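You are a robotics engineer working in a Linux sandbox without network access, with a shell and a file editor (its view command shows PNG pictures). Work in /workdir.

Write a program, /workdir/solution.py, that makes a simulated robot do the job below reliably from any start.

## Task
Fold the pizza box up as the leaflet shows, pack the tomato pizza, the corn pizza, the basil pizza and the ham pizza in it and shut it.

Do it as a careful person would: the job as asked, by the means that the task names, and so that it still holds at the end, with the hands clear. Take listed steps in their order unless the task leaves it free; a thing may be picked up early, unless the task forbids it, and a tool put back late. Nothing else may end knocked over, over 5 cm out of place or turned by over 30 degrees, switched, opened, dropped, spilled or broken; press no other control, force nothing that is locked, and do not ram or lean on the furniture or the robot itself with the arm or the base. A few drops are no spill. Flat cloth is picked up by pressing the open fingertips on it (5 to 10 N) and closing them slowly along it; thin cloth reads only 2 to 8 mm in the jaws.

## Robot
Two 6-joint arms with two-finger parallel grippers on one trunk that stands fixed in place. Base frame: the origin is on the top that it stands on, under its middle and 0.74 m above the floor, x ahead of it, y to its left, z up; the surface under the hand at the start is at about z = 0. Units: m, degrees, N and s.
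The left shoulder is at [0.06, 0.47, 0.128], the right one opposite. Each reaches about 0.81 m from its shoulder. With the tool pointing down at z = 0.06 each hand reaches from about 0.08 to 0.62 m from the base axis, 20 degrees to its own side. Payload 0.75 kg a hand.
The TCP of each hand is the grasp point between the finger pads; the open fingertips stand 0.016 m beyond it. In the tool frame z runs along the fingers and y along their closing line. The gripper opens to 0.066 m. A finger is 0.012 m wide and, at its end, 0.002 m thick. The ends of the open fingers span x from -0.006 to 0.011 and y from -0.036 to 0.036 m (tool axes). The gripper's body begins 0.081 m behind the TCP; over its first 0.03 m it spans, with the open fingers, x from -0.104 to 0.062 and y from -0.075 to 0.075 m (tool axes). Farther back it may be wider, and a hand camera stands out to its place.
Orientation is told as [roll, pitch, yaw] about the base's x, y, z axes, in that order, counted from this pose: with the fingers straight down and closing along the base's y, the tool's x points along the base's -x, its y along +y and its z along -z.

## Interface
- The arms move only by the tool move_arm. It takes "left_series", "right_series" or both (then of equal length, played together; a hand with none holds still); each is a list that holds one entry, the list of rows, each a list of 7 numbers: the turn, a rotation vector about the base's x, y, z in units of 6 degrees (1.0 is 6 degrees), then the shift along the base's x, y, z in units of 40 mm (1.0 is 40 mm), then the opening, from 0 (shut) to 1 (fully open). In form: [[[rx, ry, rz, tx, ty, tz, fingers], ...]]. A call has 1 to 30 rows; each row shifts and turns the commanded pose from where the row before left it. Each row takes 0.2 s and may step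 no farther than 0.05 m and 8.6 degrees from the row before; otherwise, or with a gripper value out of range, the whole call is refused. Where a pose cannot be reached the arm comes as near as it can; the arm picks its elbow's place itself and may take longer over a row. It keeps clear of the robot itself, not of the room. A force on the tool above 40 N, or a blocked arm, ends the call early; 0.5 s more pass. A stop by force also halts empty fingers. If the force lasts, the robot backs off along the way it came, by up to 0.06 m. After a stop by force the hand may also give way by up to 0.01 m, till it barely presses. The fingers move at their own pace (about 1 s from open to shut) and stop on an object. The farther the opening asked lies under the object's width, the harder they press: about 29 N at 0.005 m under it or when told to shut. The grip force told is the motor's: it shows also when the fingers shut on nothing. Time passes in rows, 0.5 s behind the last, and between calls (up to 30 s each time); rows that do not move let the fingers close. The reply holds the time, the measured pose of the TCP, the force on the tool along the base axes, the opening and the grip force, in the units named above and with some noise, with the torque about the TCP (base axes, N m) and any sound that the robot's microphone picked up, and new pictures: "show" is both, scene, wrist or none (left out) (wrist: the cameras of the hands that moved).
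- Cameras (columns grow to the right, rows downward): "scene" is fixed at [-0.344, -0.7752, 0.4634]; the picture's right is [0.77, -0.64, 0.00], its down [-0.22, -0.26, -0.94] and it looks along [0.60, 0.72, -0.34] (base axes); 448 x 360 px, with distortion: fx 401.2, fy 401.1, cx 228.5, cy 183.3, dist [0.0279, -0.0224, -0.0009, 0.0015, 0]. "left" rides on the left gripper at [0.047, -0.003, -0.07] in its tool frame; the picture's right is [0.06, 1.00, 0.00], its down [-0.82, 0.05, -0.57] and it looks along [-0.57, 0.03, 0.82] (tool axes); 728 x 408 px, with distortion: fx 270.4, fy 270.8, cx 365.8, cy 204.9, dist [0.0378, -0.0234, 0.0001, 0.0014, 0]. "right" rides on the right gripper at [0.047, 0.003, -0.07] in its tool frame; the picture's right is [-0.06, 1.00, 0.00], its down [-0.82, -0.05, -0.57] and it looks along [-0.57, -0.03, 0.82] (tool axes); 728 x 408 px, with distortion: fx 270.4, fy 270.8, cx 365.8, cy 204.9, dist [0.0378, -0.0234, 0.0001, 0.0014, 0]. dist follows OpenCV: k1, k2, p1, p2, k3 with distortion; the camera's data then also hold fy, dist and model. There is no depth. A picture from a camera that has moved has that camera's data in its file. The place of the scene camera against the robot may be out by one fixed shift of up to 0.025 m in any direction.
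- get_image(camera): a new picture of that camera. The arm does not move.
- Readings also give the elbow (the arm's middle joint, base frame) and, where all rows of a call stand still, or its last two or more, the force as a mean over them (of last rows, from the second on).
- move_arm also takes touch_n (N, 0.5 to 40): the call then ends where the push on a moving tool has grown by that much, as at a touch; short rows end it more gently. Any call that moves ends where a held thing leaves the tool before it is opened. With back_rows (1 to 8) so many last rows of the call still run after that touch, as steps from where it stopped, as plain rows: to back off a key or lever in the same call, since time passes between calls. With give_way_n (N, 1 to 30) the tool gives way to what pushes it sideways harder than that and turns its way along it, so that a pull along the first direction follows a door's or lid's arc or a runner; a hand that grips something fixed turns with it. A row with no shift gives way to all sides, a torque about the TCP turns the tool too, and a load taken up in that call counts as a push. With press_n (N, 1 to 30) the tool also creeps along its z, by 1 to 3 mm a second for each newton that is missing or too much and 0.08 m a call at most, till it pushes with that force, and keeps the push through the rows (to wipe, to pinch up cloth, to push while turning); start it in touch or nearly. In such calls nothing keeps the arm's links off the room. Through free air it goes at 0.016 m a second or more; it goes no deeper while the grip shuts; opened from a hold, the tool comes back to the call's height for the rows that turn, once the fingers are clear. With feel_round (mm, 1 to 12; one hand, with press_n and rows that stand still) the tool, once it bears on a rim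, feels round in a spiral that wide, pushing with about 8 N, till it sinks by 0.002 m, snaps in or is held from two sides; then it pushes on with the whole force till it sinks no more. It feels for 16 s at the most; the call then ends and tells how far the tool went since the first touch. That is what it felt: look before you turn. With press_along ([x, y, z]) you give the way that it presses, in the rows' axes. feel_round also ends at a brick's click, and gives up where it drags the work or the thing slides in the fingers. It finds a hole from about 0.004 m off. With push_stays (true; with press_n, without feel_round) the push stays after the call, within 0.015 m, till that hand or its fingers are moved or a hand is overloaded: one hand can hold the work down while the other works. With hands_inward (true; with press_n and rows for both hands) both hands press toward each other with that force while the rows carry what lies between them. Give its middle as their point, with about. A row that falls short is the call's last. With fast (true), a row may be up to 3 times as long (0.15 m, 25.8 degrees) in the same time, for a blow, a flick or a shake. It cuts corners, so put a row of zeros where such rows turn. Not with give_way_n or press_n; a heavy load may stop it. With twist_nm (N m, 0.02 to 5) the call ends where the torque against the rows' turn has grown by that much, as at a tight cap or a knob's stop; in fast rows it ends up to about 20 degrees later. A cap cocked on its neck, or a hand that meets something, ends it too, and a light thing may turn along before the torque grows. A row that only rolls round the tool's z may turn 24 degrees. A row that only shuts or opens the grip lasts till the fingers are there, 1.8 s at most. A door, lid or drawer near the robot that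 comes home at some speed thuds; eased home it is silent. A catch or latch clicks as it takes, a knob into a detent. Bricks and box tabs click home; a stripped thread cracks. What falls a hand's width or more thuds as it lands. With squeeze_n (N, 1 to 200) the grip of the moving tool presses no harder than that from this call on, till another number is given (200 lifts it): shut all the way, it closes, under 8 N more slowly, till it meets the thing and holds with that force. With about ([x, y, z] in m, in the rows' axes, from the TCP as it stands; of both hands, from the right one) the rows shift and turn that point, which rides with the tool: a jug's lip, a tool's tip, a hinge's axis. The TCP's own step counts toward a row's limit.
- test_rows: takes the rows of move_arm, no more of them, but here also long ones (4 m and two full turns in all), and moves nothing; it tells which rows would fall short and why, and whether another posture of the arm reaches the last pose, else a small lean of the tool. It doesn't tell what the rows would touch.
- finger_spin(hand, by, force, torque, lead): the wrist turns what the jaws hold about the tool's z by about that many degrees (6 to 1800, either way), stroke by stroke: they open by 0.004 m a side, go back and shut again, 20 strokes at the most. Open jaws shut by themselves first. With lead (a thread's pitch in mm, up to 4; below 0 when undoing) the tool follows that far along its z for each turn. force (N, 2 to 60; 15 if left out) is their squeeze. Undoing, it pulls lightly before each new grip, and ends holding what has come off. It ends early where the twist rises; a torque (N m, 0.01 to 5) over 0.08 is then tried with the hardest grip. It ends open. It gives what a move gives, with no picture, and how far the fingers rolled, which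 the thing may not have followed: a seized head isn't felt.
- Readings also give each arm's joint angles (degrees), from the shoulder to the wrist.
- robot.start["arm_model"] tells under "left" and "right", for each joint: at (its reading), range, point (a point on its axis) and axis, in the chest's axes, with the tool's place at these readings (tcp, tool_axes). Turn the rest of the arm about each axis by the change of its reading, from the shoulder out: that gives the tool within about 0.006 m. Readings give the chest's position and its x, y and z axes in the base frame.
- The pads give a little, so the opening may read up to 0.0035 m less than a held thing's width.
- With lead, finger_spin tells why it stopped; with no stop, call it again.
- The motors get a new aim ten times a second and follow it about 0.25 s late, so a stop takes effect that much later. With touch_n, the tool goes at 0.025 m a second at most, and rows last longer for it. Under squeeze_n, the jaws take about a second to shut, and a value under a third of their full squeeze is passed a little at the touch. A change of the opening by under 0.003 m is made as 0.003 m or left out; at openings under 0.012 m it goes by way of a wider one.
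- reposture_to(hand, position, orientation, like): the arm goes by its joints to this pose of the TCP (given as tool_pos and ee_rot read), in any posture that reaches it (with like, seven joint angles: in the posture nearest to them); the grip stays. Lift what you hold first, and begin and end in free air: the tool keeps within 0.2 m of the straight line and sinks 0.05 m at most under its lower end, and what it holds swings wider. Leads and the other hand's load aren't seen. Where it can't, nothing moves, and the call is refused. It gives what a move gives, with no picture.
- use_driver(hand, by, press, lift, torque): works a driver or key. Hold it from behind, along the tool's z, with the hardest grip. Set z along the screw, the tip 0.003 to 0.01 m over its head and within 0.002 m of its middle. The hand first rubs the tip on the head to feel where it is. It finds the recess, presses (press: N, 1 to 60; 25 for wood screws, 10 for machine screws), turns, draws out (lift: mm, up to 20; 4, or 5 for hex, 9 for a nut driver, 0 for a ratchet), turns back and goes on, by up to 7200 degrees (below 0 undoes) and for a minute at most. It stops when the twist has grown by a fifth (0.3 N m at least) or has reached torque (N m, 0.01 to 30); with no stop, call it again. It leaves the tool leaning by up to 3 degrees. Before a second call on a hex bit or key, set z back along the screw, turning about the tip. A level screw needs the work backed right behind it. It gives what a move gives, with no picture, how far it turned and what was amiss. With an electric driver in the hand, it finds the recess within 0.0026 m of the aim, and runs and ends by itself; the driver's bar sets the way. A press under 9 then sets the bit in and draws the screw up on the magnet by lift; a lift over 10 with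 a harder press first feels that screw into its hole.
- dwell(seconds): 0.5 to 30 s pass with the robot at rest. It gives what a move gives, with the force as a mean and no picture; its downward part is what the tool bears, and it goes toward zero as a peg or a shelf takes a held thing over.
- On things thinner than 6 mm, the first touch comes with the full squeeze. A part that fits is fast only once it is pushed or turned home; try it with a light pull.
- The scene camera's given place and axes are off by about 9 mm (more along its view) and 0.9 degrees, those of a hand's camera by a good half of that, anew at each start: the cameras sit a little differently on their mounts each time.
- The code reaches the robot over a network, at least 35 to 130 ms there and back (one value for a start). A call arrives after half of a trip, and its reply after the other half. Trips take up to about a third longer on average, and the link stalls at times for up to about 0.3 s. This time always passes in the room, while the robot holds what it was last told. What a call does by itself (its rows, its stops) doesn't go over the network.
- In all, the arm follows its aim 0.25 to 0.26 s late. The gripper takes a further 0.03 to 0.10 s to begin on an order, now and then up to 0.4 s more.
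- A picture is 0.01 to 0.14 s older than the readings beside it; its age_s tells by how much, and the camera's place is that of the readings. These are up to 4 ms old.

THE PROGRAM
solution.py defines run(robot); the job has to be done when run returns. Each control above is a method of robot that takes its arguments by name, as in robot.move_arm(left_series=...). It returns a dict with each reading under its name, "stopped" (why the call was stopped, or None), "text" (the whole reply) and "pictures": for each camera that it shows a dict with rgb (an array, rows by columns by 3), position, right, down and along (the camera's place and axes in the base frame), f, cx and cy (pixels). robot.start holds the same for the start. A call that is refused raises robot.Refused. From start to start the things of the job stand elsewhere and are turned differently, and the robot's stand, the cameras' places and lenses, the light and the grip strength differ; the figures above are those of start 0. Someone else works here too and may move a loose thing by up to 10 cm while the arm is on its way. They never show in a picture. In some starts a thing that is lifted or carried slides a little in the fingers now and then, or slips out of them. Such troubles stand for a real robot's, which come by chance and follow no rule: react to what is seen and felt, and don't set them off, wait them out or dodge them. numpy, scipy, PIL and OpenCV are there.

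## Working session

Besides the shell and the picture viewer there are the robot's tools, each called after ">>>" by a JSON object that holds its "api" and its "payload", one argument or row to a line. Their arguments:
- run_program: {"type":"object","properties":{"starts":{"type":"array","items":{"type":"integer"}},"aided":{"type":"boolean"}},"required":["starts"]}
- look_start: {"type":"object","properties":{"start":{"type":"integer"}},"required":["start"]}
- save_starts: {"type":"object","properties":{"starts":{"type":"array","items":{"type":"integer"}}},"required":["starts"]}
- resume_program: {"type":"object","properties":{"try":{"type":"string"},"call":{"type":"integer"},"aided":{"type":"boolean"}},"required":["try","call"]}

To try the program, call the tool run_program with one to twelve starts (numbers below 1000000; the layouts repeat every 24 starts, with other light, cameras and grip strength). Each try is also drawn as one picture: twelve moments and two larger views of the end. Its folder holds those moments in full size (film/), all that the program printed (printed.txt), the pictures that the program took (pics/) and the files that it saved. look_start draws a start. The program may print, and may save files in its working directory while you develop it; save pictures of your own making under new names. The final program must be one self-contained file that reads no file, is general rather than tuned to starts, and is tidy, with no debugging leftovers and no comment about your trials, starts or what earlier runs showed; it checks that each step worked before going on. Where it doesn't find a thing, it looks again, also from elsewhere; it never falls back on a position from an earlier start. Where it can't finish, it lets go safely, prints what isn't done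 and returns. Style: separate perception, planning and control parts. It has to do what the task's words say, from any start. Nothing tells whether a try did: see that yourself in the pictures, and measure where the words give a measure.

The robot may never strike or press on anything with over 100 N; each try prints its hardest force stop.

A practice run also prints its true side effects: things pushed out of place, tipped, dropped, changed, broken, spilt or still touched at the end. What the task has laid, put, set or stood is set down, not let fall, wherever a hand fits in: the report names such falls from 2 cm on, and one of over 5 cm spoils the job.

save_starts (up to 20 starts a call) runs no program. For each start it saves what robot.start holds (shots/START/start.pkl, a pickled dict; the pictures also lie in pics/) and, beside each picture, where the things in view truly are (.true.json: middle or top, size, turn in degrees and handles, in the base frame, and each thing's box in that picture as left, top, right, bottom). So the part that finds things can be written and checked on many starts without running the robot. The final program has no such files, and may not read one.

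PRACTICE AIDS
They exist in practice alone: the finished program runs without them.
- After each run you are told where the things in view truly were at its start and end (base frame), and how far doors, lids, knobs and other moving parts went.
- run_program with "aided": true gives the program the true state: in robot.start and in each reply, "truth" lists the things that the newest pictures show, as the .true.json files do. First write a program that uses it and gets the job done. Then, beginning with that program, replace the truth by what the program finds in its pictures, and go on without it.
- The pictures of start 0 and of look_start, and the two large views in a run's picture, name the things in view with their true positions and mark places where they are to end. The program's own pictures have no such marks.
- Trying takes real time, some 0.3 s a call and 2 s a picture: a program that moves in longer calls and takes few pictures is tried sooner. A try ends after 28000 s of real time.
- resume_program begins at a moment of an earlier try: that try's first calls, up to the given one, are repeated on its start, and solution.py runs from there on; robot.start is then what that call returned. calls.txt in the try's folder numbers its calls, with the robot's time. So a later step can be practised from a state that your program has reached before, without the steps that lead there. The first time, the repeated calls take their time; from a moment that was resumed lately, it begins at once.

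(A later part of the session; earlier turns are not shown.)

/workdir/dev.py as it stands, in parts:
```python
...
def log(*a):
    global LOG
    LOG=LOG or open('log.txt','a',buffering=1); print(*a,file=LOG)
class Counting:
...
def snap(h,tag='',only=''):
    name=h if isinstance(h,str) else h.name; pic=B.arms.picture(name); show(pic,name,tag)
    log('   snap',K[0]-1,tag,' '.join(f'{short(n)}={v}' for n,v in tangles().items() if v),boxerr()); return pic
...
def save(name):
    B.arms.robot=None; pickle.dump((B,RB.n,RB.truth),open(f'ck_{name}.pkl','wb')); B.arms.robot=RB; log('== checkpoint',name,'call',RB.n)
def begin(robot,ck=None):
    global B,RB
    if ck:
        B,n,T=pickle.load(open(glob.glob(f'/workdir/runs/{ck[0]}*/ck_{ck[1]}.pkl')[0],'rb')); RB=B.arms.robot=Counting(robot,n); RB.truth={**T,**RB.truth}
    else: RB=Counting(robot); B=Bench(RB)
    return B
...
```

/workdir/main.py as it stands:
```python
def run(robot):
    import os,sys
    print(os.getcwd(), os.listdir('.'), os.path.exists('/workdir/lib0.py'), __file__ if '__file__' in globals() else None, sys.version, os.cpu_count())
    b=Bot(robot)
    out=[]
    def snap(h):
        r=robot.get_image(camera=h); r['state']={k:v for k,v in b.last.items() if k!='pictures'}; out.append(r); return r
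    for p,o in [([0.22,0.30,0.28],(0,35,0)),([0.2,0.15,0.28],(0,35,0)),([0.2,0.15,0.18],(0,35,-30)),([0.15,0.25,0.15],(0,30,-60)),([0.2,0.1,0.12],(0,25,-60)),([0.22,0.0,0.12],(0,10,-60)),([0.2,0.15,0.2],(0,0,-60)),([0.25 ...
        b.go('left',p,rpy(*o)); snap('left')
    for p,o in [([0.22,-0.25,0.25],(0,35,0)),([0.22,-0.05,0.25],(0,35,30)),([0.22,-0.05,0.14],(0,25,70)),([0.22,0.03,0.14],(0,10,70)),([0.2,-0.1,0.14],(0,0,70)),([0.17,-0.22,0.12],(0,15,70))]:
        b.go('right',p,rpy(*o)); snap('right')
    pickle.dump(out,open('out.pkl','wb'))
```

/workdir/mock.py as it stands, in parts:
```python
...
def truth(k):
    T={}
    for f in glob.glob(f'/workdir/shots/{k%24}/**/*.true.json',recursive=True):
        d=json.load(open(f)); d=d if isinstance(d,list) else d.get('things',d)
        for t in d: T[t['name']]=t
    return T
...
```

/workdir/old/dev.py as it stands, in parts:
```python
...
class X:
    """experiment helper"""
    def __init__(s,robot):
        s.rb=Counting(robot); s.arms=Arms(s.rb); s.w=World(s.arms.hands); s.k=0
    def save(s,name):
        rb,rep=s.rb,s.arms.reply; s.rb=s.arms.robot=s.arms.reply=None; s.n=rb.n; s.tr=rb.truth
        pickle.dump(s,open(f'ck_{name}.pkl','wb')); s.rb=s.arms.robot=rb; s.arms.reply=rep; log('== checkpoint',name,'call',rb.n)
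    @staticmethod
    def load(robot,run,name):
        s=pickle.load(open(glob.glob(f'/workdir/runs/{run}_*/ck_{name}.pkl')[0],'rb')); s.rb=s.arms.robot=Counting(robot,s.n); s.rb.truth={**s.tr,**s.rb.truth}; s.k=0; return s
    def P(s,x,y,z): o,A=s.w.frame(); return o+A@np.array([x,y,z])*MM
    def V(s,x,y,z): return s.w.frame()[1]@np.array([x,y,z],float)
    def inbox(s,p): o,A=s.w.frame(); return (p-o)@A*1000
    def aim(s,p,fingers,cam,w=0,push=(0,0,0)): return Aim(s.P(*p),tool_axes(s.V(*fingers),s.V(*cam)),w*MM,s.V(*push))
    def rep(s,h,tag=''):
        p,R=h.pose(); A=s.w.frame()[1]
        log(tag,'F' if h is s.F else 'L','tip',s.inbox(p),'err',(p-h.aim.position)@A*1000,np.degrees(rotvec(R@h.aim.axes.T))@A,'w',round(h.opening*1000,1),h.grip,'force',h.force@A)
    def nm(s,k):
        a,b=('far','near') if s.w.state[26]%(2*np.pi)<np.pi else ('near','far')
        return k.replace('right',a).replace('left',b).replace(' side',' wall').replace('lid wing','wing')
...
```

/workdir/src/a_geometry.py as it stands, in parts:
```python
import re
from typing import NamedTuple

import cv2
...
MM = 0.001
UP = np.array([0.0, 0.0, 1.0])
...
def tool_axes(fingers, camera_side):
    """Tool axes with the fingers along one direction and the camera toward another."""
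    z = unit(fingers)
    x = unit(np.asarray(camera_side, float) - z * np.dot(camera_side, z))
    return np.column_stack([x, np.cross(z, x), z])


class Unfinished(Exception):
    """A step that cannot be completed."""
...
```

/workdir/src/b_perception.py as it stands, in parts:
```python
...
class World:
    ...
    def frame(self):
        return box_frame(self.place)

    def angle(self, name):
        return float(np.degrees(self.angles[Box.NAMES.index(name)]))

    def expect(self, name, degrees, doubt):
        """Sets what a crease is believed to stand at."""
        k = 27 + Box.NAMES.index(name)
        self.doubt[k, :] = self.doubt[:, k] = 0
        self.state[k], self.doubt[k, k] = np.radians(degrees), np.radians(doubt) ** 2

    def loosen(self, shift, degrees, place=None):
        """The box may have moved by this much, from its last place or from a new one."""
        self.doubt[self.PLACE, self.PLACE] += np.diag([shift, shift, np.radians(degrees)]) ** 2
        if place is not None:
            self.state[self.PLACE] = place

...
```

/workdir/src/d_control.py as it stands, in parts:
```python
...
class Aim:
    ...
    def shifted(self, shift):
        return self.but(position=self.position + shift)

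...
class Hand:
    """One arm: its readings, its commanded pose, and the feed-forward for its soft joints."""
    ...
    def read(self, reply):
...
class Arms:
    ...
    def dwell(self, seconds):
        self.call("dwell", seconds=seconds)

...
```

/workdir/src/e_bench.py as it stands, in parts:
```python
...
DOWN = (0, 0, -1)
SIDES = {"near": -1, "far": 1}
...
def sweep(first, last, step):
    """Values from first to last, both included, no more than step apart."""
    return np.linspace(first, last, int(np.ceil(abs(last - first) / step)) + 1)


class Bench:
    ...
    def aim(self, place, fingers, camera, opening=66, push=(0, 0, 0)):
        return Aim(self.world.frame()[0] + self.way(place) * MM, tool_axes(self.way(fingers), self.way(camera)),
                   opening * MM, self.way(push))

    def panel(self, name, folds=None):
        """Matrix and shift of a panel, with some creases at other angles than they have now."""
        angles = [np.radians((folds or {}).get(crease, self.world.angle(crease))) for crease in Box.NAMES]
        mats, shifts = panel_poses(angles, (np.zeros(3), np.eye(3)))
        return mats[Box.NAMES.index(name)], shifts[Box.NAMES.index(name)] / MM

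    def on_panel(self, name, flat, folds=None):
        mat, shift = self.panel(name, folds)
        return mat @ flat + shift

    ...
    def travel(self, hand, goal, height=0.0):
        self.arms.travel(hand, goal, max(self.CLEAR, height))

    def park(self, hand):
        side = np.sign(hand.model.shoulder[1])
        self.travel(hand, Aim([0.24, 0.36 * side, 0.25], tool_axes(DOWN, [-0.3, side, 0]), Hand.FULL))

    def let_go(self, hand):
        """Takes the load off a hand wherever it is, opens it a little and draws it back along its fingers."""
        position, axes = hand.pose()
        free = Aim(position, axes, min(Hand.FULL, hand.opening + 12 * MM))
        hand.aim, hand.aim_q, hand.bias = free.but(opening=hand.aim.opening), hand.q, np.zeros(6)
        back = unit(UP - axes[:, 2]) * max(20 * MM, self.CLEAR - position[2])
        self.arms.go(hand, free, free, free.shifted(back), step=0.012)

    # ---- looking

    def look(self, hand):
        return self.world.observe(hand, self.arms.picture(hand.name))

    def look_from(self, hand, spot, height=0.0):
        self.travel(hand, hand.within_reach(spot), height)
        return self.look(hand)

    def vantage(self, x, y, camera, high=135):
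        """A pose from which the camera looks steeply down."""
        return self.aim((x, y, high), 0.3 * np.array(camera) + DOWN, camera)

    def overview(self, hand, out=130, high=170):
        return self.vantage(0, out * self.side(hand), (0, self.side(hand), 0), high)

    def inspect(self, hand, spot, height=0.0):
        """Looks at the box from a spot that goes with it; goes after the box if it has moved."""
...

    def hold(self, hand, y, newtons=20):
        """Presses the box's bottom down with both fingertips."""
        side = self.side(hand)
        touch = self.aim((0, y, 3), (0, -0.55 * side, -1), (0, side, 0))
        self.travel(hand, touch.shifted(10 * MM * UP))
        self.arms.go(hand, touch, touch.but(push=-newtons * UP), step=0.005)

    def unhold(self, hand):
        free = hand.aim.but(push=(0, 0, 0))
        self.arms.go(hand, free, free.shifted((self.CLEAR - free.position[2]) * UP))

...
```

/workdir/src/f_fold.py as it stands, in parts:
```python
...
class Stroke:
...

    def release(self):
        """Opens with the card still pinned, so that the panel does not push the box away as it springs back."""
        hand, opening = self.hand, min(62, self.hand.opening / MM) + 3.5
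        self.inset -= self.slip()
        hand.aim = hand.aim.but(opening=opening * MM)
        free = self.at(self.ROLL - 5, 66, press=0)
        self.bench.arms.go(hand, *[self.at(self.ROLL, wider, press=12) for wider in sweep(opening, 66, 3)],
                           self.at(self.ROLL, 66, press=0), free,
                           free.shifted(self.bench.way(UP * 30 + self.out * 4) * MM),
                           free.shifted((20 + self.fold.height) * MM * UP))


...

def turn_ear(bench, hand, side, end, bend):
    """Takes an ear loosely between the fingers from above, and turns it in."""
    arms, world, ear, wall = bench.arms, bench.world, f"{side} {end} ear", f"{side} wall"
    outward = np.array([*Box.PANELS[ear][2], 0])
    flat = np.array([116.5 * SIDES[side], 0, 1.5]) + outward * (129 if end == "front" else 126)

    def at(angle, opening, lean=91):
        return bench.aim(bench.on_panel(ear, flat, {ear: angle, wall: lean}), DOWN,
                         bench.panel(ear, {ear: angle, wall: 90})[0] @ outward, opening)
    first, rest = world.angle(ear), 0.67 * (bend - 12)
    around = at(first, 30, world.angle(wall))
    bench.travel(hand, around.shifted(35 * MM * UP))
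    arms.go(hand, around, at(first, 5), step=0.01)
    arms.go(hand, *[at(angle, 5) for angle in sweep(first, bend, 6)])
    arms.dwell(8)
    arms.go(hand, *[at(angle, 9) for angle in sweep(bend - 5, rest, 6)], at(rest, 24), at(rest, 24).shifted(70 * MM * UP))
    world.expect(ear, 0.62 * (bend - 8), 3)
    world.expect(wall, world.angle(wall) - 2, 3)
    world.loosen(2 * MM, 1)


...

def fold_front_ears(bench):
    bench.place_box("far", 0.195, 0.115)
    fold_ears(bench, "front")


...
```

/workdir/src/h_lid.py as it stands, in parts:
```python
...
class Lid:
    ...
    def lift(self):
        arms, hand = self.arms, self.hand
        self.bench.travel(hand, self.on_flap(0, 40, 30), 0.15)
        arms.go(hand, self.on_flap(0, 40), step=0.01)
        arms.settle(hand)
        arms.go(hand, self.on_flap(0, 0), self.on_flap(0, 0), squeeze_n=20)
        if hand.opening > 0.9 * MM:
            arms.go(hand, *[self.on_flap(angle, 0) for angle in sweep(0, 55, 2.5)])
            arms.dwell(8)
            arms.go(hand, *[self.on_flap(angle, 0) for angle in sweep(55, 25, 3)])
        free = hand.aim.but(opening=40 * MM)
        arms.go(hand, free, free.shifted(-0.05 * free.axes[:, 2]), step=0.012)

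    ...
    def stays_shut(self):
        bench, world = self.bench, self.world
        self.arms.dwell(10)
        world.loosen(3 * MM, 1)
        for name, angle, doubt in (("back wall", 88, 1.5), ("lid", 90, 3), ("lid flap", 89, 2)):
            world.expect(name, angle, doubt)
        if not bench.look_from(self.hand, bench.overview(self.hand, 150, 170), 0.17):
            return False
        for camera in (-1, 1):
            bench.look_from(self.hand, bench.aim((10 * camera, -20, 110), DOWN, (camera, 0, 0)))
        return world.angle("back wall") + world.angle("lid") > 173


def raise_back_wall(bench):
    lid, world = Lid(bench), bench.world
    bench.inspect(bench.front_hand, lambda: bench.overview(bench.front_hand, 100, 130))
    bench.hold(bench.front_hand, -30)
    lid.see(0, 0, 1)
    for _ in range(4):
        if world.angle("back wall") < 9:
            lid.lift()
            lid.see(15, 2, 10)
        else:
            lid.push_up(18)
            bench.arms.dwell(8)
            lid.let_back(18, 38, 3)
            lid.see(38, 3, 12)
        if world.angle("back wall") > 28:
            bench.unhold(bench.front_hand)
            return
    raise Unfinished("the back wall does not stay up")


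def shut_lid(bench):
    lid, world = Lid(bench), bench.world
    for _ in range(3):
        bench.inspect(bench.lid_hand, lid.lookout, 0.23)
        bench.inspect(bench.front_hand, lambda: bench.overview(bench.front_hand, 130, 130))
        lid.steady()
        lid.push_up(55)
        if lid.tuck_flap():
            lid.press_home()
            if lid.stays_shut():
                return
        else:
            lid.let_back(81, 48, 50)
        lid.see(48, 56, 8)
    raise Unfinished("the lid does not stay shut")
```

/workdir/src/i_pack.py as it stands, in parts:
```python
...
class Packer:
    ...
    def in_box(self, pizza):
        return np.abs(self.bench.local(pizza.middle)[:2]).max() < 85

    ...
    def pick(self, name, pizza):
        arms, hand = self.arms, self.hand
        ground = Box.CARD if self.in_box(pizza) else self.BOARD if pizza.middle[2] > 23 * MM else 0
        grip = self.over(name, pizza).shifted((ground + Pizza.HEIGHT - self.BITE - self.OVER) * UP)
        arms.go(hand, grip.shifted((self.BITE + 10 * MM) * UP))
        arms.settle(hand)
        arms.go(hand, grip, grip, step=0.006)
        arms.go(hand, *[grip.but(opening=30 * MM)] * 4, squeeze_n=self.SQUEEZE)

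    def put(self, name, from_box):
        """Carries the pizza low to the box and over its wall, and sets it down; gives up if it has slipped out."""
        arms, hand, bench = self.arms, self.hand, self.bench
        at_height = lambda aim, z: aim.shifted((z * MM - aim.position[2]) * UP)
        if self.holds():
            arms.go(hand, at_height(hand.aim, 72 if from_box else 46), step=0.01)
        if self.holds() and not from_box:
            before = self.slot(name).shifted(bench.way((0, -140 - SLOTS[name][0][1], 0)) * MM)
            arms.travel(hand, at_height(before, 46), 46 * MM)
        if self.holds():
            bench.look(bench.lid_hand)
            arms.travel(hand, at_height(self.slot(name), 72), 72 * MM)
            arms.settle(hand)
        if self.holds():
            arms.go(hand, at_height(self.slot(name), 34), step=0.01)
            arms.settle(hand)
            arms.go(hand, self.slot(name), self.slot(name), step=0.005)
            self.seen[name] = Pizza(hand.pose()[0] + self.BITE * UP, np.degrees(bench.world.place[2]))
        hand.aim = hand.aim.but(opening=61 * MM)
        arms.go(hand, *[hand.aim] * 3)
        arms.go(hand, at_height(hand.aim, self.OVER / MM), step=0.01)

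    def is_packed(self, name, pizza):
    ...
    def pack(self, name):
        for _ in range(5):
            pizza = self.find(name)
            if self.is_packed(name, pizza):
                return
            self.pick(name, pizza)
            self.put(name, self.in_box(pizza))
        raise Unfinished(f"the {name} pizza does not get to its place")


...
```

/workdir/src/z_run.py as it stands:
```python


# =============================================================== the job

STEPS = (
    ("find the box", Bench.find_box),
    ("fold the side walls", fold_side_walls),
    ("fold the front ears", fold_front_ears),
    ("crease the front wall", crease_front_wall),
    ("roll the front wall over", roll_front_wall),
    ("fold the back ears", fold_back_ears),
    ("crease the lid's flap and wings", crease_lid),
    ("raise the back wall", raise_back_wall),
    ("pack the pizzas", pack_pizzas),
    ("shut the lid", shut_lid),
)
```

```bash
cd /workdir && python3 - <<'E'
p='src/f_fold.py'; s=open(p).read()
a=s.index('def turn_ear('); b=s.index('def fold_front_ears(')
s=s[:a]+'''def turn_ear(bench, hand, side, end):
    """Takes an ear loosely between the fingers from above and turns it in; tells whether it came along."""
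    arms, world, ear, wall = bench.arms, bench.world, f"{side} {end} ear", f"{side} wall"
    outward = np.array([*Box.PANELS[ear][2], 0])
    flat = np.array([116.5 * SIDES[side], 0, 1.5]) + outward * (129 if end == "front" else 126)

    def at(angle, opening, lean=91):
        return bench.aim(bench.on_panel(ear, flat, {ear: angle, wall: lean}), DOWN,
                         bench.panel(ear, {ear: angle, wall: 90})[0] @ outward, opening)
    first, bend, rest = world.angle(ear), 153, 94
    around = at(first, 30, world.angle(wall))
    bench.travel(hand, around.shifted(35 * MM * UP))
    arms.go(hand, around, at(first, 5), step=0.01)
    arms.go(hand, *[at(angle, 5) for angle in sweep(first, bend, 6)])
    arms.dwell(7)
    arms.go(hand, at(bend, 0), at(bend, 0), squeeze_n=12)
    turned = bench.holds_card(hand)
    arms.go(hand, *[at(bend, 9)] * 2, *[at(angle, 9) for angle in sweep(bend - 5, rest, 6)],
            at(rest, 24), at(rest, 24).shifted(70 * MM * UP))
    world.expect(ear, *((90, 3) if turned else (first, 25)))
    world.expect(wall, world.angle(wall) - 2, 3)
    world.loosen(2 * MM, 1)
    return turned


def fold_ears(bench, end):
    """One hand holds the box down while the other turns both ears at one end in."""
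    hand, holder = (bench.front_hand, bench.lid_hand)[::1 if end == "front" else -1]
    way = bench.side(hand)
    bench.inspect(holder, lambda: bench.overview(holder, 100, 130))
    bench.hold(holder, 60 if end == "front" else -30)
    for side in ("far", "near"):
        ear = f"{side} {end} ear"
        if bench.world.angle(ear) > 75:
            continue
        bench.world.expect(ear, bench.world.angle(ear), 10)
        for _ in range(3):
            bench.inspect(hand, lambda: bench.vantage(50 * SIDES[side], 150 * way, (0, way, 0)))
            if turn_ear(bench, hand, side, end):
                break
        else:
            raise Unfinished(f"the {ear} is not caught")
    bench.inspect(hand, lambda: bench.vantage(0, 150 * way, (0, way, 0)))
    bench.park(hand)
    bench.unhold(holder)
    bench.park(holder)


'''+s[b:]
open(p,'w').write(s)

p='src/e_bench.py'; s=open(p).read()
s=s.replace('''    def park(self, hand):
        side = np.sign(hand.model.shoulder[1])
        self.travel(hand, Aim([0.24, 0.36 * side, 0.25], tool_axes(DOWN, [-0.3, side, 0]), Hand.FULL))
''','''    def park(self, hand, height=0.0):
        side = np.sign(hand.model.shoulder[1])
        self.travel(hand, Aim([0.24, 0.36 * side, 0.25], tool_axes(DOWN, [-0.3, side, 0]), Hand.FULL), height)
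''')
s=s.replace('''    # ---- looking
''','''    def clear_hands(self):
        """After a mishap both hands let go and draw back, as far as they can."""
        for hand in self.arms.hands.values():
            with suppress(Unfinished):
                self.let_go(hand)
        for hand in self.arms.hands.values():
            for height in (0.22, 0.0):
                with suppress(Unfinished):
                    self.park(hand, height)
                    break
        self.world.loosen(10 * MM, 4)

    # ---- looking
''')
s=s.replace('''    def hold(self, hand, y, newtons=20):''','''    @staticmethod
    def holds_card(hand):
        return hand.opening > 0.9 * MM

    def hold(self, hand, y, newtons=20):''')
s=s.replace("        if hand.opening > 0.9 * MM:\n            before","        if self.holds_card(hand):\n            before")
open(p,'w').write(s)

p='src/a_geometry.py'; s=open(p).read()
s=s.replace("import re\n","import re\nfrom contextlib import suppress\n",1); open(p,'w').write(s)

p='src/h_lid.py'; s=open(p).read()
s=s.replace("        if hand.opening > 0.9 * MM:","        if self.bench.holds_card(hand):")
a=s.index('        if not bench.look_from(self.hand, bench.overview(self.hand, 150, 170)'); b=s.index('def raise_back_wall')
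s=s[:a]+'''        seen = bench.look_from(self.hand, bench.overview(self.hand, 150, 170), 0.17)
        return seen and world.angle("back wall") + world.angle("lid") > 173


'''+s[b:]
s=s.replace('''            if lid.stays_shut():
                return
''','''            if lid.stays_shut():
                bench.park(bench.front_hand)
                bench.park(bench.lid_hand)
                return
''')
open(p,'w').write(s)

p='src/i_pack.py'; s=open(p).read()
s=s.replace('''        arms.go(hand, *[grip.but(opening=30 * MM)] * 4, squeeze_n=self.SQUEEZE)
''','''        arms.go(hand, *[grip.but(opening=30 * MM)] * 4, squeeze_n=self.SQUEEZE)
        return hand.aim
''')
s=s.replace('''        hand.aim = hand.aim.but(opening=61 * MM)
        arms.go(hand, *[hand.aim] * 3)
        arms.go(hand, at_height(hand.aim, self.OVER / MM), step=0.01)
''','''
    def release(self):
        arms, hand = self.arms, self.hand
        hand.aim = hand.aim.but(opening=61 * MM)
        arms.go(hand, *[hand.aim] * 3)
        arms.go(hand, hand.aim.shifted((self.OVER - hand.aim.position[2]) * UP), step=0.01)
''')
s=s.replace('''            self.pick(name, pizza)
            self.put(name, self.in_box(pizza))
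''','''            grip = self.pick(name, pizza)
            try:
                self.put(name, self.in_box(pizza))
            except Unfinished:
                self.arms.travel(self.hand, grip, 72 * MM)      # back to where it lay, so that it is not let fall
            self.release()
''')
open(p,'w').write(s)

p='src/z_run.py'; s=open(p).read()
s+='''

def run(robot):
    bench = Bench(robot)
    for number, (_, step) in enumerate(STEPS):
        for _ in range(3):
            try:
                step(bench)
                break
            except (Unfinished, ValueError, cv2.error) as trouble:
                reason = trouble
                bench.clear_hands()
        else:
            print(f"Stopped, because {reason}. Not done: {', '.join(what for what, _ in STEPS[number:])}.")
            return
    print("The box is folded, holds the four pizzas and is shut.")
'''
open(p,'w').write(s)

s=open('dev.py').read()
s+='''
def full(robot):
    """the real run(), with logs"""
    global STEPS,Bench
    begin(robot); t0=time.time()
    def wrap(k,what,step):
        def f(b):
            FAILS[0]=-8; log('##',k,what,'call',RB.n,'t',round(time.time()-t0))
            try: step(b)
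            except Exception as e: log('!! FAILED',repr(e),'call',RB.n,[f'{f.name}:{f.lineno}' for f in traceback.extract_tb(e.__traceback__)][1:]); raise
            save(k)
        return f
    STEPS=[(w,wrap(k,w,s)) for k,(w,s) in enumerate(STEPS)]
    made=B; real=Bench; Bench=lambda r: made
    try: run_job(RB)
    except Exception as e: print('CRASH',repr(e))
    Bench=real; log('end call',RB.n,'t',round(time.time()-t0)); snap('scene','end')
run_job=run
'''
open('dev.py','w').write(s)
E
cat > solution.py <<'E'
import sys; sys.path.insert(0,'/workdir')
import dev
def run(robot): dev.full(robot)
E
cat > build.py <<'E'
import glob
head='''"""Folds the pizza box as its leaflet shows, packs the four pizzas and shuts the lid.

Perception lays a model of the blank on the hand cameras' pictures, and so keeps track of the box,
of its creases and of where the fingertips truly are. Planning states each step as aims for the
fingertips in the box's frame. Control turns the aims into rows for the arms' soft joints.
"""
'''
open('/workdir/solution.py','w').write(head+''.join(open(f).read() for f in sorted(glob.glob('/workdir/src/*.py'))))
E
timeout 550 python3 mock.py 2>&1 | tail -5; python3 - <<'E'
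import sys; sys.path.insert(0,'/workdir')
from mock import truth
for k in range(24):
    t=truth(k)['pizza box']; print(k,t['centre'][:2],t['yaw'],end=' | ')
E
```

```text
0 [0.188, 0.071] 29.0 | 1 [0.183, -0.065] 169.0 | 2 [0.205, -0.076] -174.0 | 3 [0.203, 0.104] 10.0 | 4 [0.194, 0.102] -3.0 | 5 [0.181, 0.065] -3.0 | 6 [0.182, -0.094] 151.0 | 7 [0.174, 0.129] 6.0 | 8 [0.188, -0.023] -176.0 | 9 [0.211, 0.094] 5.0 | 10 [0.209, -0.129] 164.0 | 11 [0.158, -0.061] -180.0 | 12 [0.195, -0.087] 160.0 | 13 [0.181, -0.107] -174.0 | 14 [0.166, 0.123] -1.0 | 15 [0.21, 0.125] 0.0 | 16 [0.173, 0.124] -19.0 | 17 [0.158, 0.129] -9.0 | 18 [0.179, 0.073] 9.0 | 19 [0.186, -0.108] -177.0 | 20 [0.255, -0.041] -172.0 | 21 [0.191, -0.072] -171.0 | 22 [0.197, -0.107] 177.0 | 23 [0.16, -0.071] -179.0 | 
```

>>> {"api": "run_program", "payload": {
  "starts": [25,41,32],
  "aided": true
}}

```text
start 25: the program crashed; ended at 49 s after 28 calls; force stops 0; side effects: none; picture: runs/094_start25/film.png
truly, at the start (base frame, m): pizza box middle [0.183, -0.065, 0.002], turned 169.0 degrees; tomato pizza middle [0.103, 0.207, 0.021], turned 97.0 degrees; pizza box inside top [0.182, -0.067, 0.003], turned 169.0 degrees; corn pizza middle [0.096, 0.3, 0.021], turned -180.0 degrees; basil pizza middle [-0.007, 0.292, 0.021], turned -84.0 degrees; ham pizza middle [0.0, 0.199, 0.021], turned 1.0 degrees; pizza box left front ear middle [0.315, 0.029, 0.002], turned to -0.0 degrees (shut 90.0, open 0.0); pizza box left side middle [0.292, -0.086, 0.002], turned to 0.0 degrees (shut 90.0, open 0.0); pizza box front wall middle [0.205, 0.05, 0.002], turned to -0.0 degrees (shut 90.0, open 0.0); pizza box wall top middle [0.21, 0.078, 0.002], turned to -0.0 degrees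 (shut 90.0, open 0.0); pizza box inner wall middle [0.216, 0.105, 0.002], turned to 0.0 degrees (shut 90.0, open 0.0); pizza box left back ear middle [0.27, -0.2, 0.002], turned to 0.0 degrees (shut 90.0, open 0.0); pizza box right front ear middle [0.096, 0.072, 0.002], turned to -0.0 degrees (shut 90.0, open 0.0); pizza box right side middle [0.073, -0.043, 0.002], turned to 0.0 degrees (shut 90.0, open 0.0); pizza box back wall middle [0.16, -0.179, 0.002], turned to -0.0 degrees (shut 90.0, open 0.0); pizza box right back ear middle [0.051, -0.158, 0.002], turned to 0.0 degrees (shut 90.0, open 0.0)
truly, at the end (base frame, m): pizza box middle [0.183, -0.065, 0.002], turned 169.0 degrees; tomato pizza middle [0.103, 0.207, 0.021], turned 97.0 degrees; pizza box inside top [0.182, -0.067, 0.003], turned 169.0 degrees; corn pizza middle [0.096, 0.3, 0.021], turned -180.0 degrees; basil pizza middle [-0.007, 0.292, 0.021], turned -84.0 degrees; ham pizza middle [0.0, 0.199, 0.021], turned 1.0 degrees; pizza box left lid wing middle [0.238, -0.312, 0.002], turned to 0.0 degrees (shut 90.0, open 0.0); pizza box lid middle [0.139, -0.289, 0.002], turned to 0.0 degrees (shut 90.0, open 0.0); pizza box lid flap middle [0.118, -0.394, 0.002], turned to 0.0 degrees (shut 90.0, open 0.0); pizza box left back ear middle [0.27, -0.2, 0.002], turned to 0.0 degrees (shut 90.0, open 0.0); pizza box back wall middle [0.16, -0.179, 0.002], turned to -0.0 degrees (shut 90.0, open 0.0); wooden serving board middle [0.048, 0.25, 0.006], turned 94.0 degrees; pizza box right lid wing middle [0.038, -0.273, 0.002], turned to 0.0 degrees (shut 90.0, open 0.0); pizza box inner wall middle [0.216, 0.105, 0.002], turned to 0.0 degrees (shut 90.0, open 0.0); pizza box left side middle [0.292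, -0.086, 0.002], turned to 0.0 degrees (shut 90.0, open 0.0); pizza box right back ear middle [0.051, -0.158, 0.002], turned to 0.0 degrees (shut 90.0, open 0.0)
truly, parts that move: pizza box left front ear turns from 90 (shut) to 0 (open) degrees: -0 at the start, -0 to -0 on the way, -0 at the end; pizza box left side turns from 90 (shut) to 0 (open) degrees: 0 at the start, 0 to 0 on the way, 0 at the end; pizza box front wall turns from 90 (shut) to 0 (open) degrees: -0 at the start, -0 to -0 on the way, -0 at the end; pizza box wall top turns from 90 (shut) to 0 (open) degrees: -0 at the start, -0 to -0 on the way, -0 at the end; pizza box inner wall turns from 90 (shut) to 0 (open) degrees: 0 at the start, 0 to 0 on the way, 0 at the end; pizza box left back ear turns from 90 (shut) to 0 (open) degrees: 0 at the start, 0 to 0 on the way, 0 at the end; pizza box right front ear turns from 90 (shut) to 0 (open) degrees: -0 at the start, -0 to -0 on the way, -0 at the end; pizza box right side turns from 90 (shut) to 0 (open) degrees: 0 at the start, 0 to 0 on the way, 0 at the end
CRASH PicklingError("Can't pickle <class 'dev.Bench'>: it's not the same object as dev.Bench")
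Traceback (most recent call last):
  File "/workdir/src/d_control.py", line 153, in call
    reply = getattr(self.robot, control)(**arguments)
            ~~~~~~~^^^^^^^^^^^^^^^^^^^^^
AttributeError: 'NoneType' object has no attribute 'get_image'

During handling of the above exception, another exception occurred:

Traceback (most recent call last):
  File "solution.py", line 3, in run
    def run(robot): dev.full(robot)
                    ~~~~~~~~^^^^^^^
  File "/workdir/dev.py", line 141, in full
    Bench=real; log('end call',RB.n,'t',round(time.time()-t0)); snap('scene','end')
                                                                ~~~~^^^^^^^^^^^^^^^
  File "/workdir/dev.py", line 44, in snap
    name=h if isinstance(h,str) else h.name; pic=B.arms.picture(name); show(pic,name,tag)
                                                 ~~~~~~~~~~~~~~^^^^^^
  File "/workdir/src/d_control.py", line 233, in picture
    return self.call("get_image", camera=name)["pictures"][name]
           ~~~~~~~~~^^^^^^^^^^^^^^^^^^^^^^^^^^
  File "/workdir/src/d_control.py", line 154, in call
    except self.robot.Refused as refusal:
           ^^^^^^^^^^^^^^^^^^
AttributeError: 'NoneType' object has no attribute 'Refused'

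start 41: the program crashed; ended at 52 s after 30 calls; force stops 0; side effects: none; picture: runs/094_start41/film.png
truly, at the start (base frame, m): pizza box middle [0.158, 0.129, 0.002], turned -9.0 degrees; tomato pizza middle [0.147, -0.221, 0.021], turned -63.0 degrees; pizza box inside top [0.159, 0.131, 0.003], turned -9.0 degrees; corn pizza middle [0.185, -0.307, 0.021], turned 20.0 degrees; basil pizza middle [0.28, -0.266, 0.021], turned 116.0 degrees; ham pizza middle [0.243, -0.179, 0.021], turned -159.0 degrees; pizza box right front ear middle [0.251, -0.004, 0.002], turned to -0.0 degrees (shut 90.0, open 0.0); pizza box right side middle [0.269, 0.112, 0.002], turned to 0.0 degrees (shut 90.0, open 0.0); pizza box front wall middle [0.141, 0.013, 0.002], turned to -0.0 degrees (shut 90.0, open 0.0); pizza box wall top middle [0.136, -0.015, 0.002], turned to -0.0 degrees (shut 90.0, open 0.0); pizza box inner wall middle [0.132, -0.042, 0.002], turned to 0.0 degrees (shut 90.0, open 0.0); wooden serving board middle [0.214, -0.243, 0.006], turned -66.0 degrees; pizza box right back ear middle [0.286, 0.227, 0.002], turned to 0.0 degrees (shut 90.0, open 0.0); leaflet middle [0.436, 0.24, 0.133], turned -92.0 degrees; pizza box back wall middle [0.176, 0.244, 0.002], turned to -0.0 degrees (shut 90.0, open 0.0); pizza box left side middle [0.048, 0.146, 0.002], turned to 0.0 degrees (shut 90.0, open 0.0)
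truly, at the end (base frame, m): pizza box middle [0.158, 0.129, 0.002], turned -9.0 degrees; tomato pizza middle [0.147, -0.221, 0.021], turned -63.0 degrees; pizza box inside top [0.159, 0.131, 0.003], turned -9.0 degrees; corn pizza middle [0.185, -0.307, 0.021], turned 20.0 degrees; basil pizza middle [0.28, -0.266, 0.021], turned 116.0 degrees; ham pizza middle [0.243, -0.179, 0.021], turned -159.0 degrees; pizza box lid middle [0.193, 0.355, 0.002], turned to 0.0 degrees (shut 90.0, open 0.0); pizza box right lid wing middle [0.293, 0.343, 0.002], turned to 0.0 degrees (shut 90.0, open 0.0); pizza box lid flap middle [0.209, 0.46, 0.002], turned to 0.0 degrees (shut 90.0, open 0.0); wooden serving board middle [0.214, -0.243, 0.006], turned -66.0 degrees; leaflet middle [0.436, 0.24, 0.133], turned -92.0 degrees; pizza box back wall middle [0.176, 0.244, 0.002], turned to -0.0 degrees (shut 90.0, open 0.0); pizza box right back ear middle [0.286, 0.227, 0.002], turned to 0.0 degrees (shut 90.0, open 0.0); pizza box left lid wing middle [0.093, 0.373, 0.002], turned to 0.0 degrees (shut 90.0, open 0.0); pizza box left back ear middle [0.066, 0.26, 0.002], turned to 0.0 degrees (shut 90.0, open 0.0); pizza box right side middle [0.269, 0.112, 0.002], turned to 0.0 degrees (shut 90.0, open 0.0)
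truly, parts that move: pizza box right front ear turns from 90 (shut) to 0 (open) degrees: -0 at the start, -0 to -0 on the way, -0 at the end; pizza box right side turns from 90 (shut) to 0 (open) degrees: 0 at the start, 0 to 0 on the way, 0 at the end; pizza box front wall turns from 90 (shut) to 0 (open) degrees: -0 at the start, -0 to -0 on the way, -0 at the end; pizza box wall top turns from 90 (shut) to 0 (open) degrees: -0 at the start, -0 to -0 on the way, -0 at the end; pizza box inner wall turns from 90 (shut) to 0 (open) degrees: 0 at the start, 0 to 0 on the way, 0 at the end; pizza box right back ear turns from 90 (shut) to 0 (open) degrees: 0 at the start, 0 to 0 on the way, 0 at the end; pizza box back wall turns from 90 (shut) to 0 (open) degrees: -0 at the start, -0 to -0 on the way, -0 at the end; pizza box left side turns from 90 (shut) to 0 (open) degrees: 0 at the start, 0 to 0 on the way, 0 at the end
CRASH PicklingError("Can't pickle <class 'dev.Bench'>: it's not the same object as dev.Bench")
Traceback (most recent call last):
  File "/workdir/src/d_control.py", line 153, in call
    reply = getattr(self.robot, control)(**arguments)
            ~~~~~~~^^^^^^^^^^^^^^^^^^^^^
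AttributeError: 'NoneType' object has no attribute 'get_image'

During handling of the above exception, another exception occurred:

Traceback (most recent call last):
  File "solution.py", line 3, in run
    def run(robot): dev.full(robot)
                    ~~~~~~~~^^^^^^^
  File "/workdir/dev.py", line 141, in full
    Bench=real; log('end call',RB.n,'t',round(time.time()-t0)); snap('scene','end')
                                                                ~~~~^^^^^^^^^^^^^^^
  File "/workdir/dev.py", line 44, in snap
    name=h if isinstance(h,str) else h.name; pic=B.arms.picture(name); show(pic,name,tag)
                                                 ~~~~~~~~~~~~~~^^^^^^
  File "/workdir/src/d_control.py", line 233, in picture
    return self.call("get_image", camera=name)["pictures"][name]
           ~~~~~~~~~^^^^^^^^^^^^^^^^^^^^^^^^^^
  File "/workdir/src/d_control.py", line 154, in call
    except self.robot.Refused as refusal:
           ^^^^^^^^^^^^^^^^^^
AttributeError: 'NoneType' object has no attribute 'Refused'

start 32: the program crashed; ended at 49 s after 28 calls; force stops 0; side effects: none; picture: runs/094_start32/film.png
truly, at the start (base frame, m): pizza box middle [0.188, -0.023, 0.002], turned -176.0 degrees; tomato pizza middle [0.212, 0.225, 0.021], turned 90.0 degrees; pizza box inside top [0.188, -0.025, 0.003], turned -176.0 degrees; corn pizza middle [0.216, 0.319, 0.021], turned 173.0 degrees; basil pizza middle [0.112, 0.324, 0.021], turned -91.0 degrees; ham pizza middle [0.108, 0.23, 0.021], turned -6.0 degrees; pizza box lid flap middle [0.212, -0.358, 0.002], turned to 0.0 degrees (shut 90.0, open 0.0); pizza box left lid wing middle [0.306, -0.247, 0.002], turned to 0.0 degrees (shut 90.0, open 0.0); pizza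 box lid middle [0.204, -0.251, 0.002], turned to 0.0 degrees (shut 90.0, open 0.0); wooden serving board middle [0.162, 0.275, 0.006], turned 87.0 degrees; pizza box left back ear middle [0.307, -0.131, 0.002], turned to 0.0 degrees (shut 90.0, open 0.0); pizza box right lid wing middle [0.103, -0.262, 0.002], turned to 0.0 degrees (shut 90.0, open 0.0); pizza box back wall middle [0.196, -0.14, 0.002], turned to -0.0 degrees (shut 90.0, open 0.0); pizza box inner wall middle [0.175, 0.149, 0.002], turned to 0.0 degrees (shut 90.0, open 0.0)
truly, at the end (base frame, m): pizza box middle [0.188, -0.023, 0.002], turned -176.0 degrees; tomato pizza middle [0.212, 0.225, 0.021], turned 90.0 degrees; pizza box inside top [0.188, -0.025, 0.003], turned -176.0 degrees; corn pizza middle [0.216, 0.319, 0.021], turned 173.0 degrees; basil pizza middle [0.112, 0.324, 0.021], turned -91.0 degrees; ham pizza middle [0.108, 0.23, 0.021], turned -6.0 degrees; pizza box lid flap middle [0.212, -0.358, 0.002], turned to 0.0 degrees (shut 90.0, open 0.0); wooden serving board middle [0.162, 0.275, 0.006], turned 87.0 degrees; pizza box lid middle [0.204, -0.251, 0.002], turned to 0.0 degrees (shut 90.0, open 0.0); pizza box left lid wing middle [0.306, -0.247, 0.002], turned to 0.0 degrees (shut 90.0, open 0.0); pizza box right lid wing middle [0.103, -0.262, 0.002], turned to 0.0 degrees (shut 90.0, open 0.0); pizza box inner wall middle [0.175, 0.149, 0.002], turned to 0.0 degrees (shut 90.0, open 0.0); pizza box back wall middle [0.196, -0.14, 0.002], turned to -0.0 degrees (shut 90.0, open 0.0); pizza box left back ear middle [0.307, -0.131, 0.002], turned to 0.0 degrees (shut 90.0, open 0.0); pizza box wall top middle [0.177, 0.121, 0.002], turned to -0.0 degrees (shut 90.0,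 open 0.0); pizza box left front ear middle [0.29, 0.102, 0.002], turned to -0.0 degrees (shut 90.0, open 0.0)
truly, parts that move: pizza box lid flap turns from 90 (shut) to 0 (open) degrees: 0 at the start, 0 to 0 on the way, 0 at the end; pizza box left lid wing turns from 90 (shut) to 0 (open) degrees: 0 at the start, 0 to 0 on the way, 0 at the end; pizza box lid turns from 90 (shut) to 0 (open) degrees: 0 at the start, 0 to 0 on the way, 0 at the end; pizza box left back ear turns from 90 (shut) to 0 (open) degrees: 0 at the start, 0 to 0 on the way, 0 at the end; pizza box right lid wing turns from 90 (shut) to 0 (open) degrees: 0 at the start, 0 to 0 on the way, 0 at the end; pizza box back wall turns from 90 (shut) to 0 (open) degrees: -0 at the start, -0 to -0 on the way, -0 at the end; pizza box inner wall turns from 90 (shut) to 0 (open) degrees: 0 at the start, 0 to 0 on the way, 0 at the end; pizza box wall top turns from 90 (shut) to 0 (open) degrees: -0 at the start, -0 to -0 on the way, -0 at the end
CRASH PicklingError("Can't pickle <class 'dev.Bench'>: it's not the same object as dev.Bench")
Traceback (most recent call last):
  File "/workdir/src/d_control.py", line 153, in call
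    reply = getattr(self.robot, control)(**arguments)
            ~~~~~~~^^^^^^^^^^^^^^^^^^^^^
AttributeError: 'NoneType' object has no attribute 'get_image'

During handling of the above exception, another exception occurred:

Traceback (most recent call last):
  File "solution.py", line 3, in run
    def run(robot): dev.full(robot)
                    ~~~~~~~~^^^^^^^
  File "/workdir/dev.py", line 141, in full
    Bench=real; log('end call',RB.n,'t',round(time.time()-t0)); snap('scene','end')
                                                                ~~~~^^^^^^^^^^^^^^^
  File "/workdir/dev.py", line 44, in snap
    name=h if isinstance(h,str) else h.name; pic=B.arms.picture(name); show(pic,name,tag)
                                                 ~~~~~~~~~~~~~~^^^^^^
  File "/workdir/src/d_control.py", line 233, in picture
    return self.call("get_image", camera=name)["pictures"][name]
           ~~~~~~~~~^^^^^^^^^^^^^^^^^^^^^^^^^^
  File "/workdir/src/d_control.py", line 154, in call
    except self.robot.Refused as refusal:
           ^^^^^^^^^^^^^^^^^^
AttributeError: 'NoneType' object has no attribute 'Refused'
```

```bash
cd /workdir; cat > sm.py <<'E'
"""compact summary of a run's logs: python3 sm.py 094 [start]"""
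import sys,glob,re
for run in sorted(glob.glob('/workdir/runs/%s*%s/'%(sys.argv[1],'_start'+sys.argv[2] if sys.argv[2:] else ''))):
    print('=====',run.split('/')[-2]); out=''; last={}; pos=None
    for l in open(run+'log.txt'):
        l=l.rstrip()
        if l.startswith('##'): m=re.match(r'## (\d+).*call (\d+)',l); out+=f'\n#{m[1]} c{m[2]}:'
        elif l.startswith(' look'):
            m=re.match(r' look (\d+) c(\d+) (\w) (FAIL)? *\[ *(-?\d+) +(-?\d+)\] (-?\d+) (err \[.*?\] -?\d+)?( TILT \S+)?(.*)',l)
            if m[4]: out+=f' FAIL@{m[1]}{m[3]}'
            if m[9]: out+=m[9]
            p=int(m[5]),int(m[6]),int(m[7])
            if pos is None or max(abs(p[0]-pos[0]),abs(p[1]-pos[1]))>9 or abs(p[2]-pos[2])>4: out+=f' @{m[1]}({p[0]},{p[1]},{p[2]})'; pos=p
            for n,e,t in re.findall(r'(\w+)=(-?\d+)(?:/(-?\d+))?',m[10]):
                e=int(e); t=int(t or e); o=last.get(n,(0,0))
                if (abs(t-o[1])>4 and t>-10) or (abs(e-t)>6 and abs(o[0]-o[1])<=6): out+=f' {n}={e}'+(f'/{t}' if abs(e-t)>2 else '')
                if abs(t-o[1])>4 or (abs(e-t)>6)!=(abs(o[0]-o[1])>6): last[n]=(e,t)
        elif l.startswith(' pizza'):
            m=re.match(r' pizza (\d+) c\d+ (\w+) (None|at \[ *(\S+)\. +(\S+)\.)',l); out+=f' {m[2][0]}'+('?' if m[3]=='None' else f'({m[4]},{m[5]})')
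        elif l.startswith('  [call'):
            if 'click' in l: out+=' click'*l.count('click')
            else: out+=' '+l.strip()[:130]
        elif l.startswith(('!!','end')) or 'holds' in l or 'snap' in l: out+='\n  '+l.strip()[:260]
    print(out.strip())
E
python3 sm.py 094
```

```text
===== 094_start25
#0 c0: @0(184,-67,11)
  end call 28 t 46
===== 094_start32
#0 c0: @0(183,-19,-6)
  end call 28 t 44
===== 094_start41
#0 c0: @0(157,120,-6)
  end call 30 t 49
```

```bash
cd /workdir && python3 - <<'E'
s=open('dev.py').read()
s=s.replace('''    global STEPS,Bench
    begin(robot); t0=time.time()
''','''    global STEPS,RB
    RB=Counting(robot); t0=time.time(); init=Bench.__init__
    def note(s,r): global B; init(s,r); B=s
    Bench.__init__=note
''').replace('''    made=B; real=Bench; Bench=lambda r: made
''','').replace("Bench=real; log('end","B.arms.robot=RB; log('end")
open('dev.py','w').write(s)
E
python3 - <<'E'
import sys,os; sys.path.insert(0,'/workdir'); os.chdir('/workdir/tmp')
import dev,pickle
class R:
    class Refused(Exception): pass
    start=pickle.load(open('/workdir/shots/0/start.pkl','rb'))
dev.STEPS=[('a',lambda b:0)]; dev.snap=lambda *a:0
dev.full(R()); print(open('log.txt').read())
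E
```

```text
The box is folded, holds the four pizzas and is shut.
## 0 a call 0 t 0
== checkpoint 0 call 0
end call 0 t 0
```

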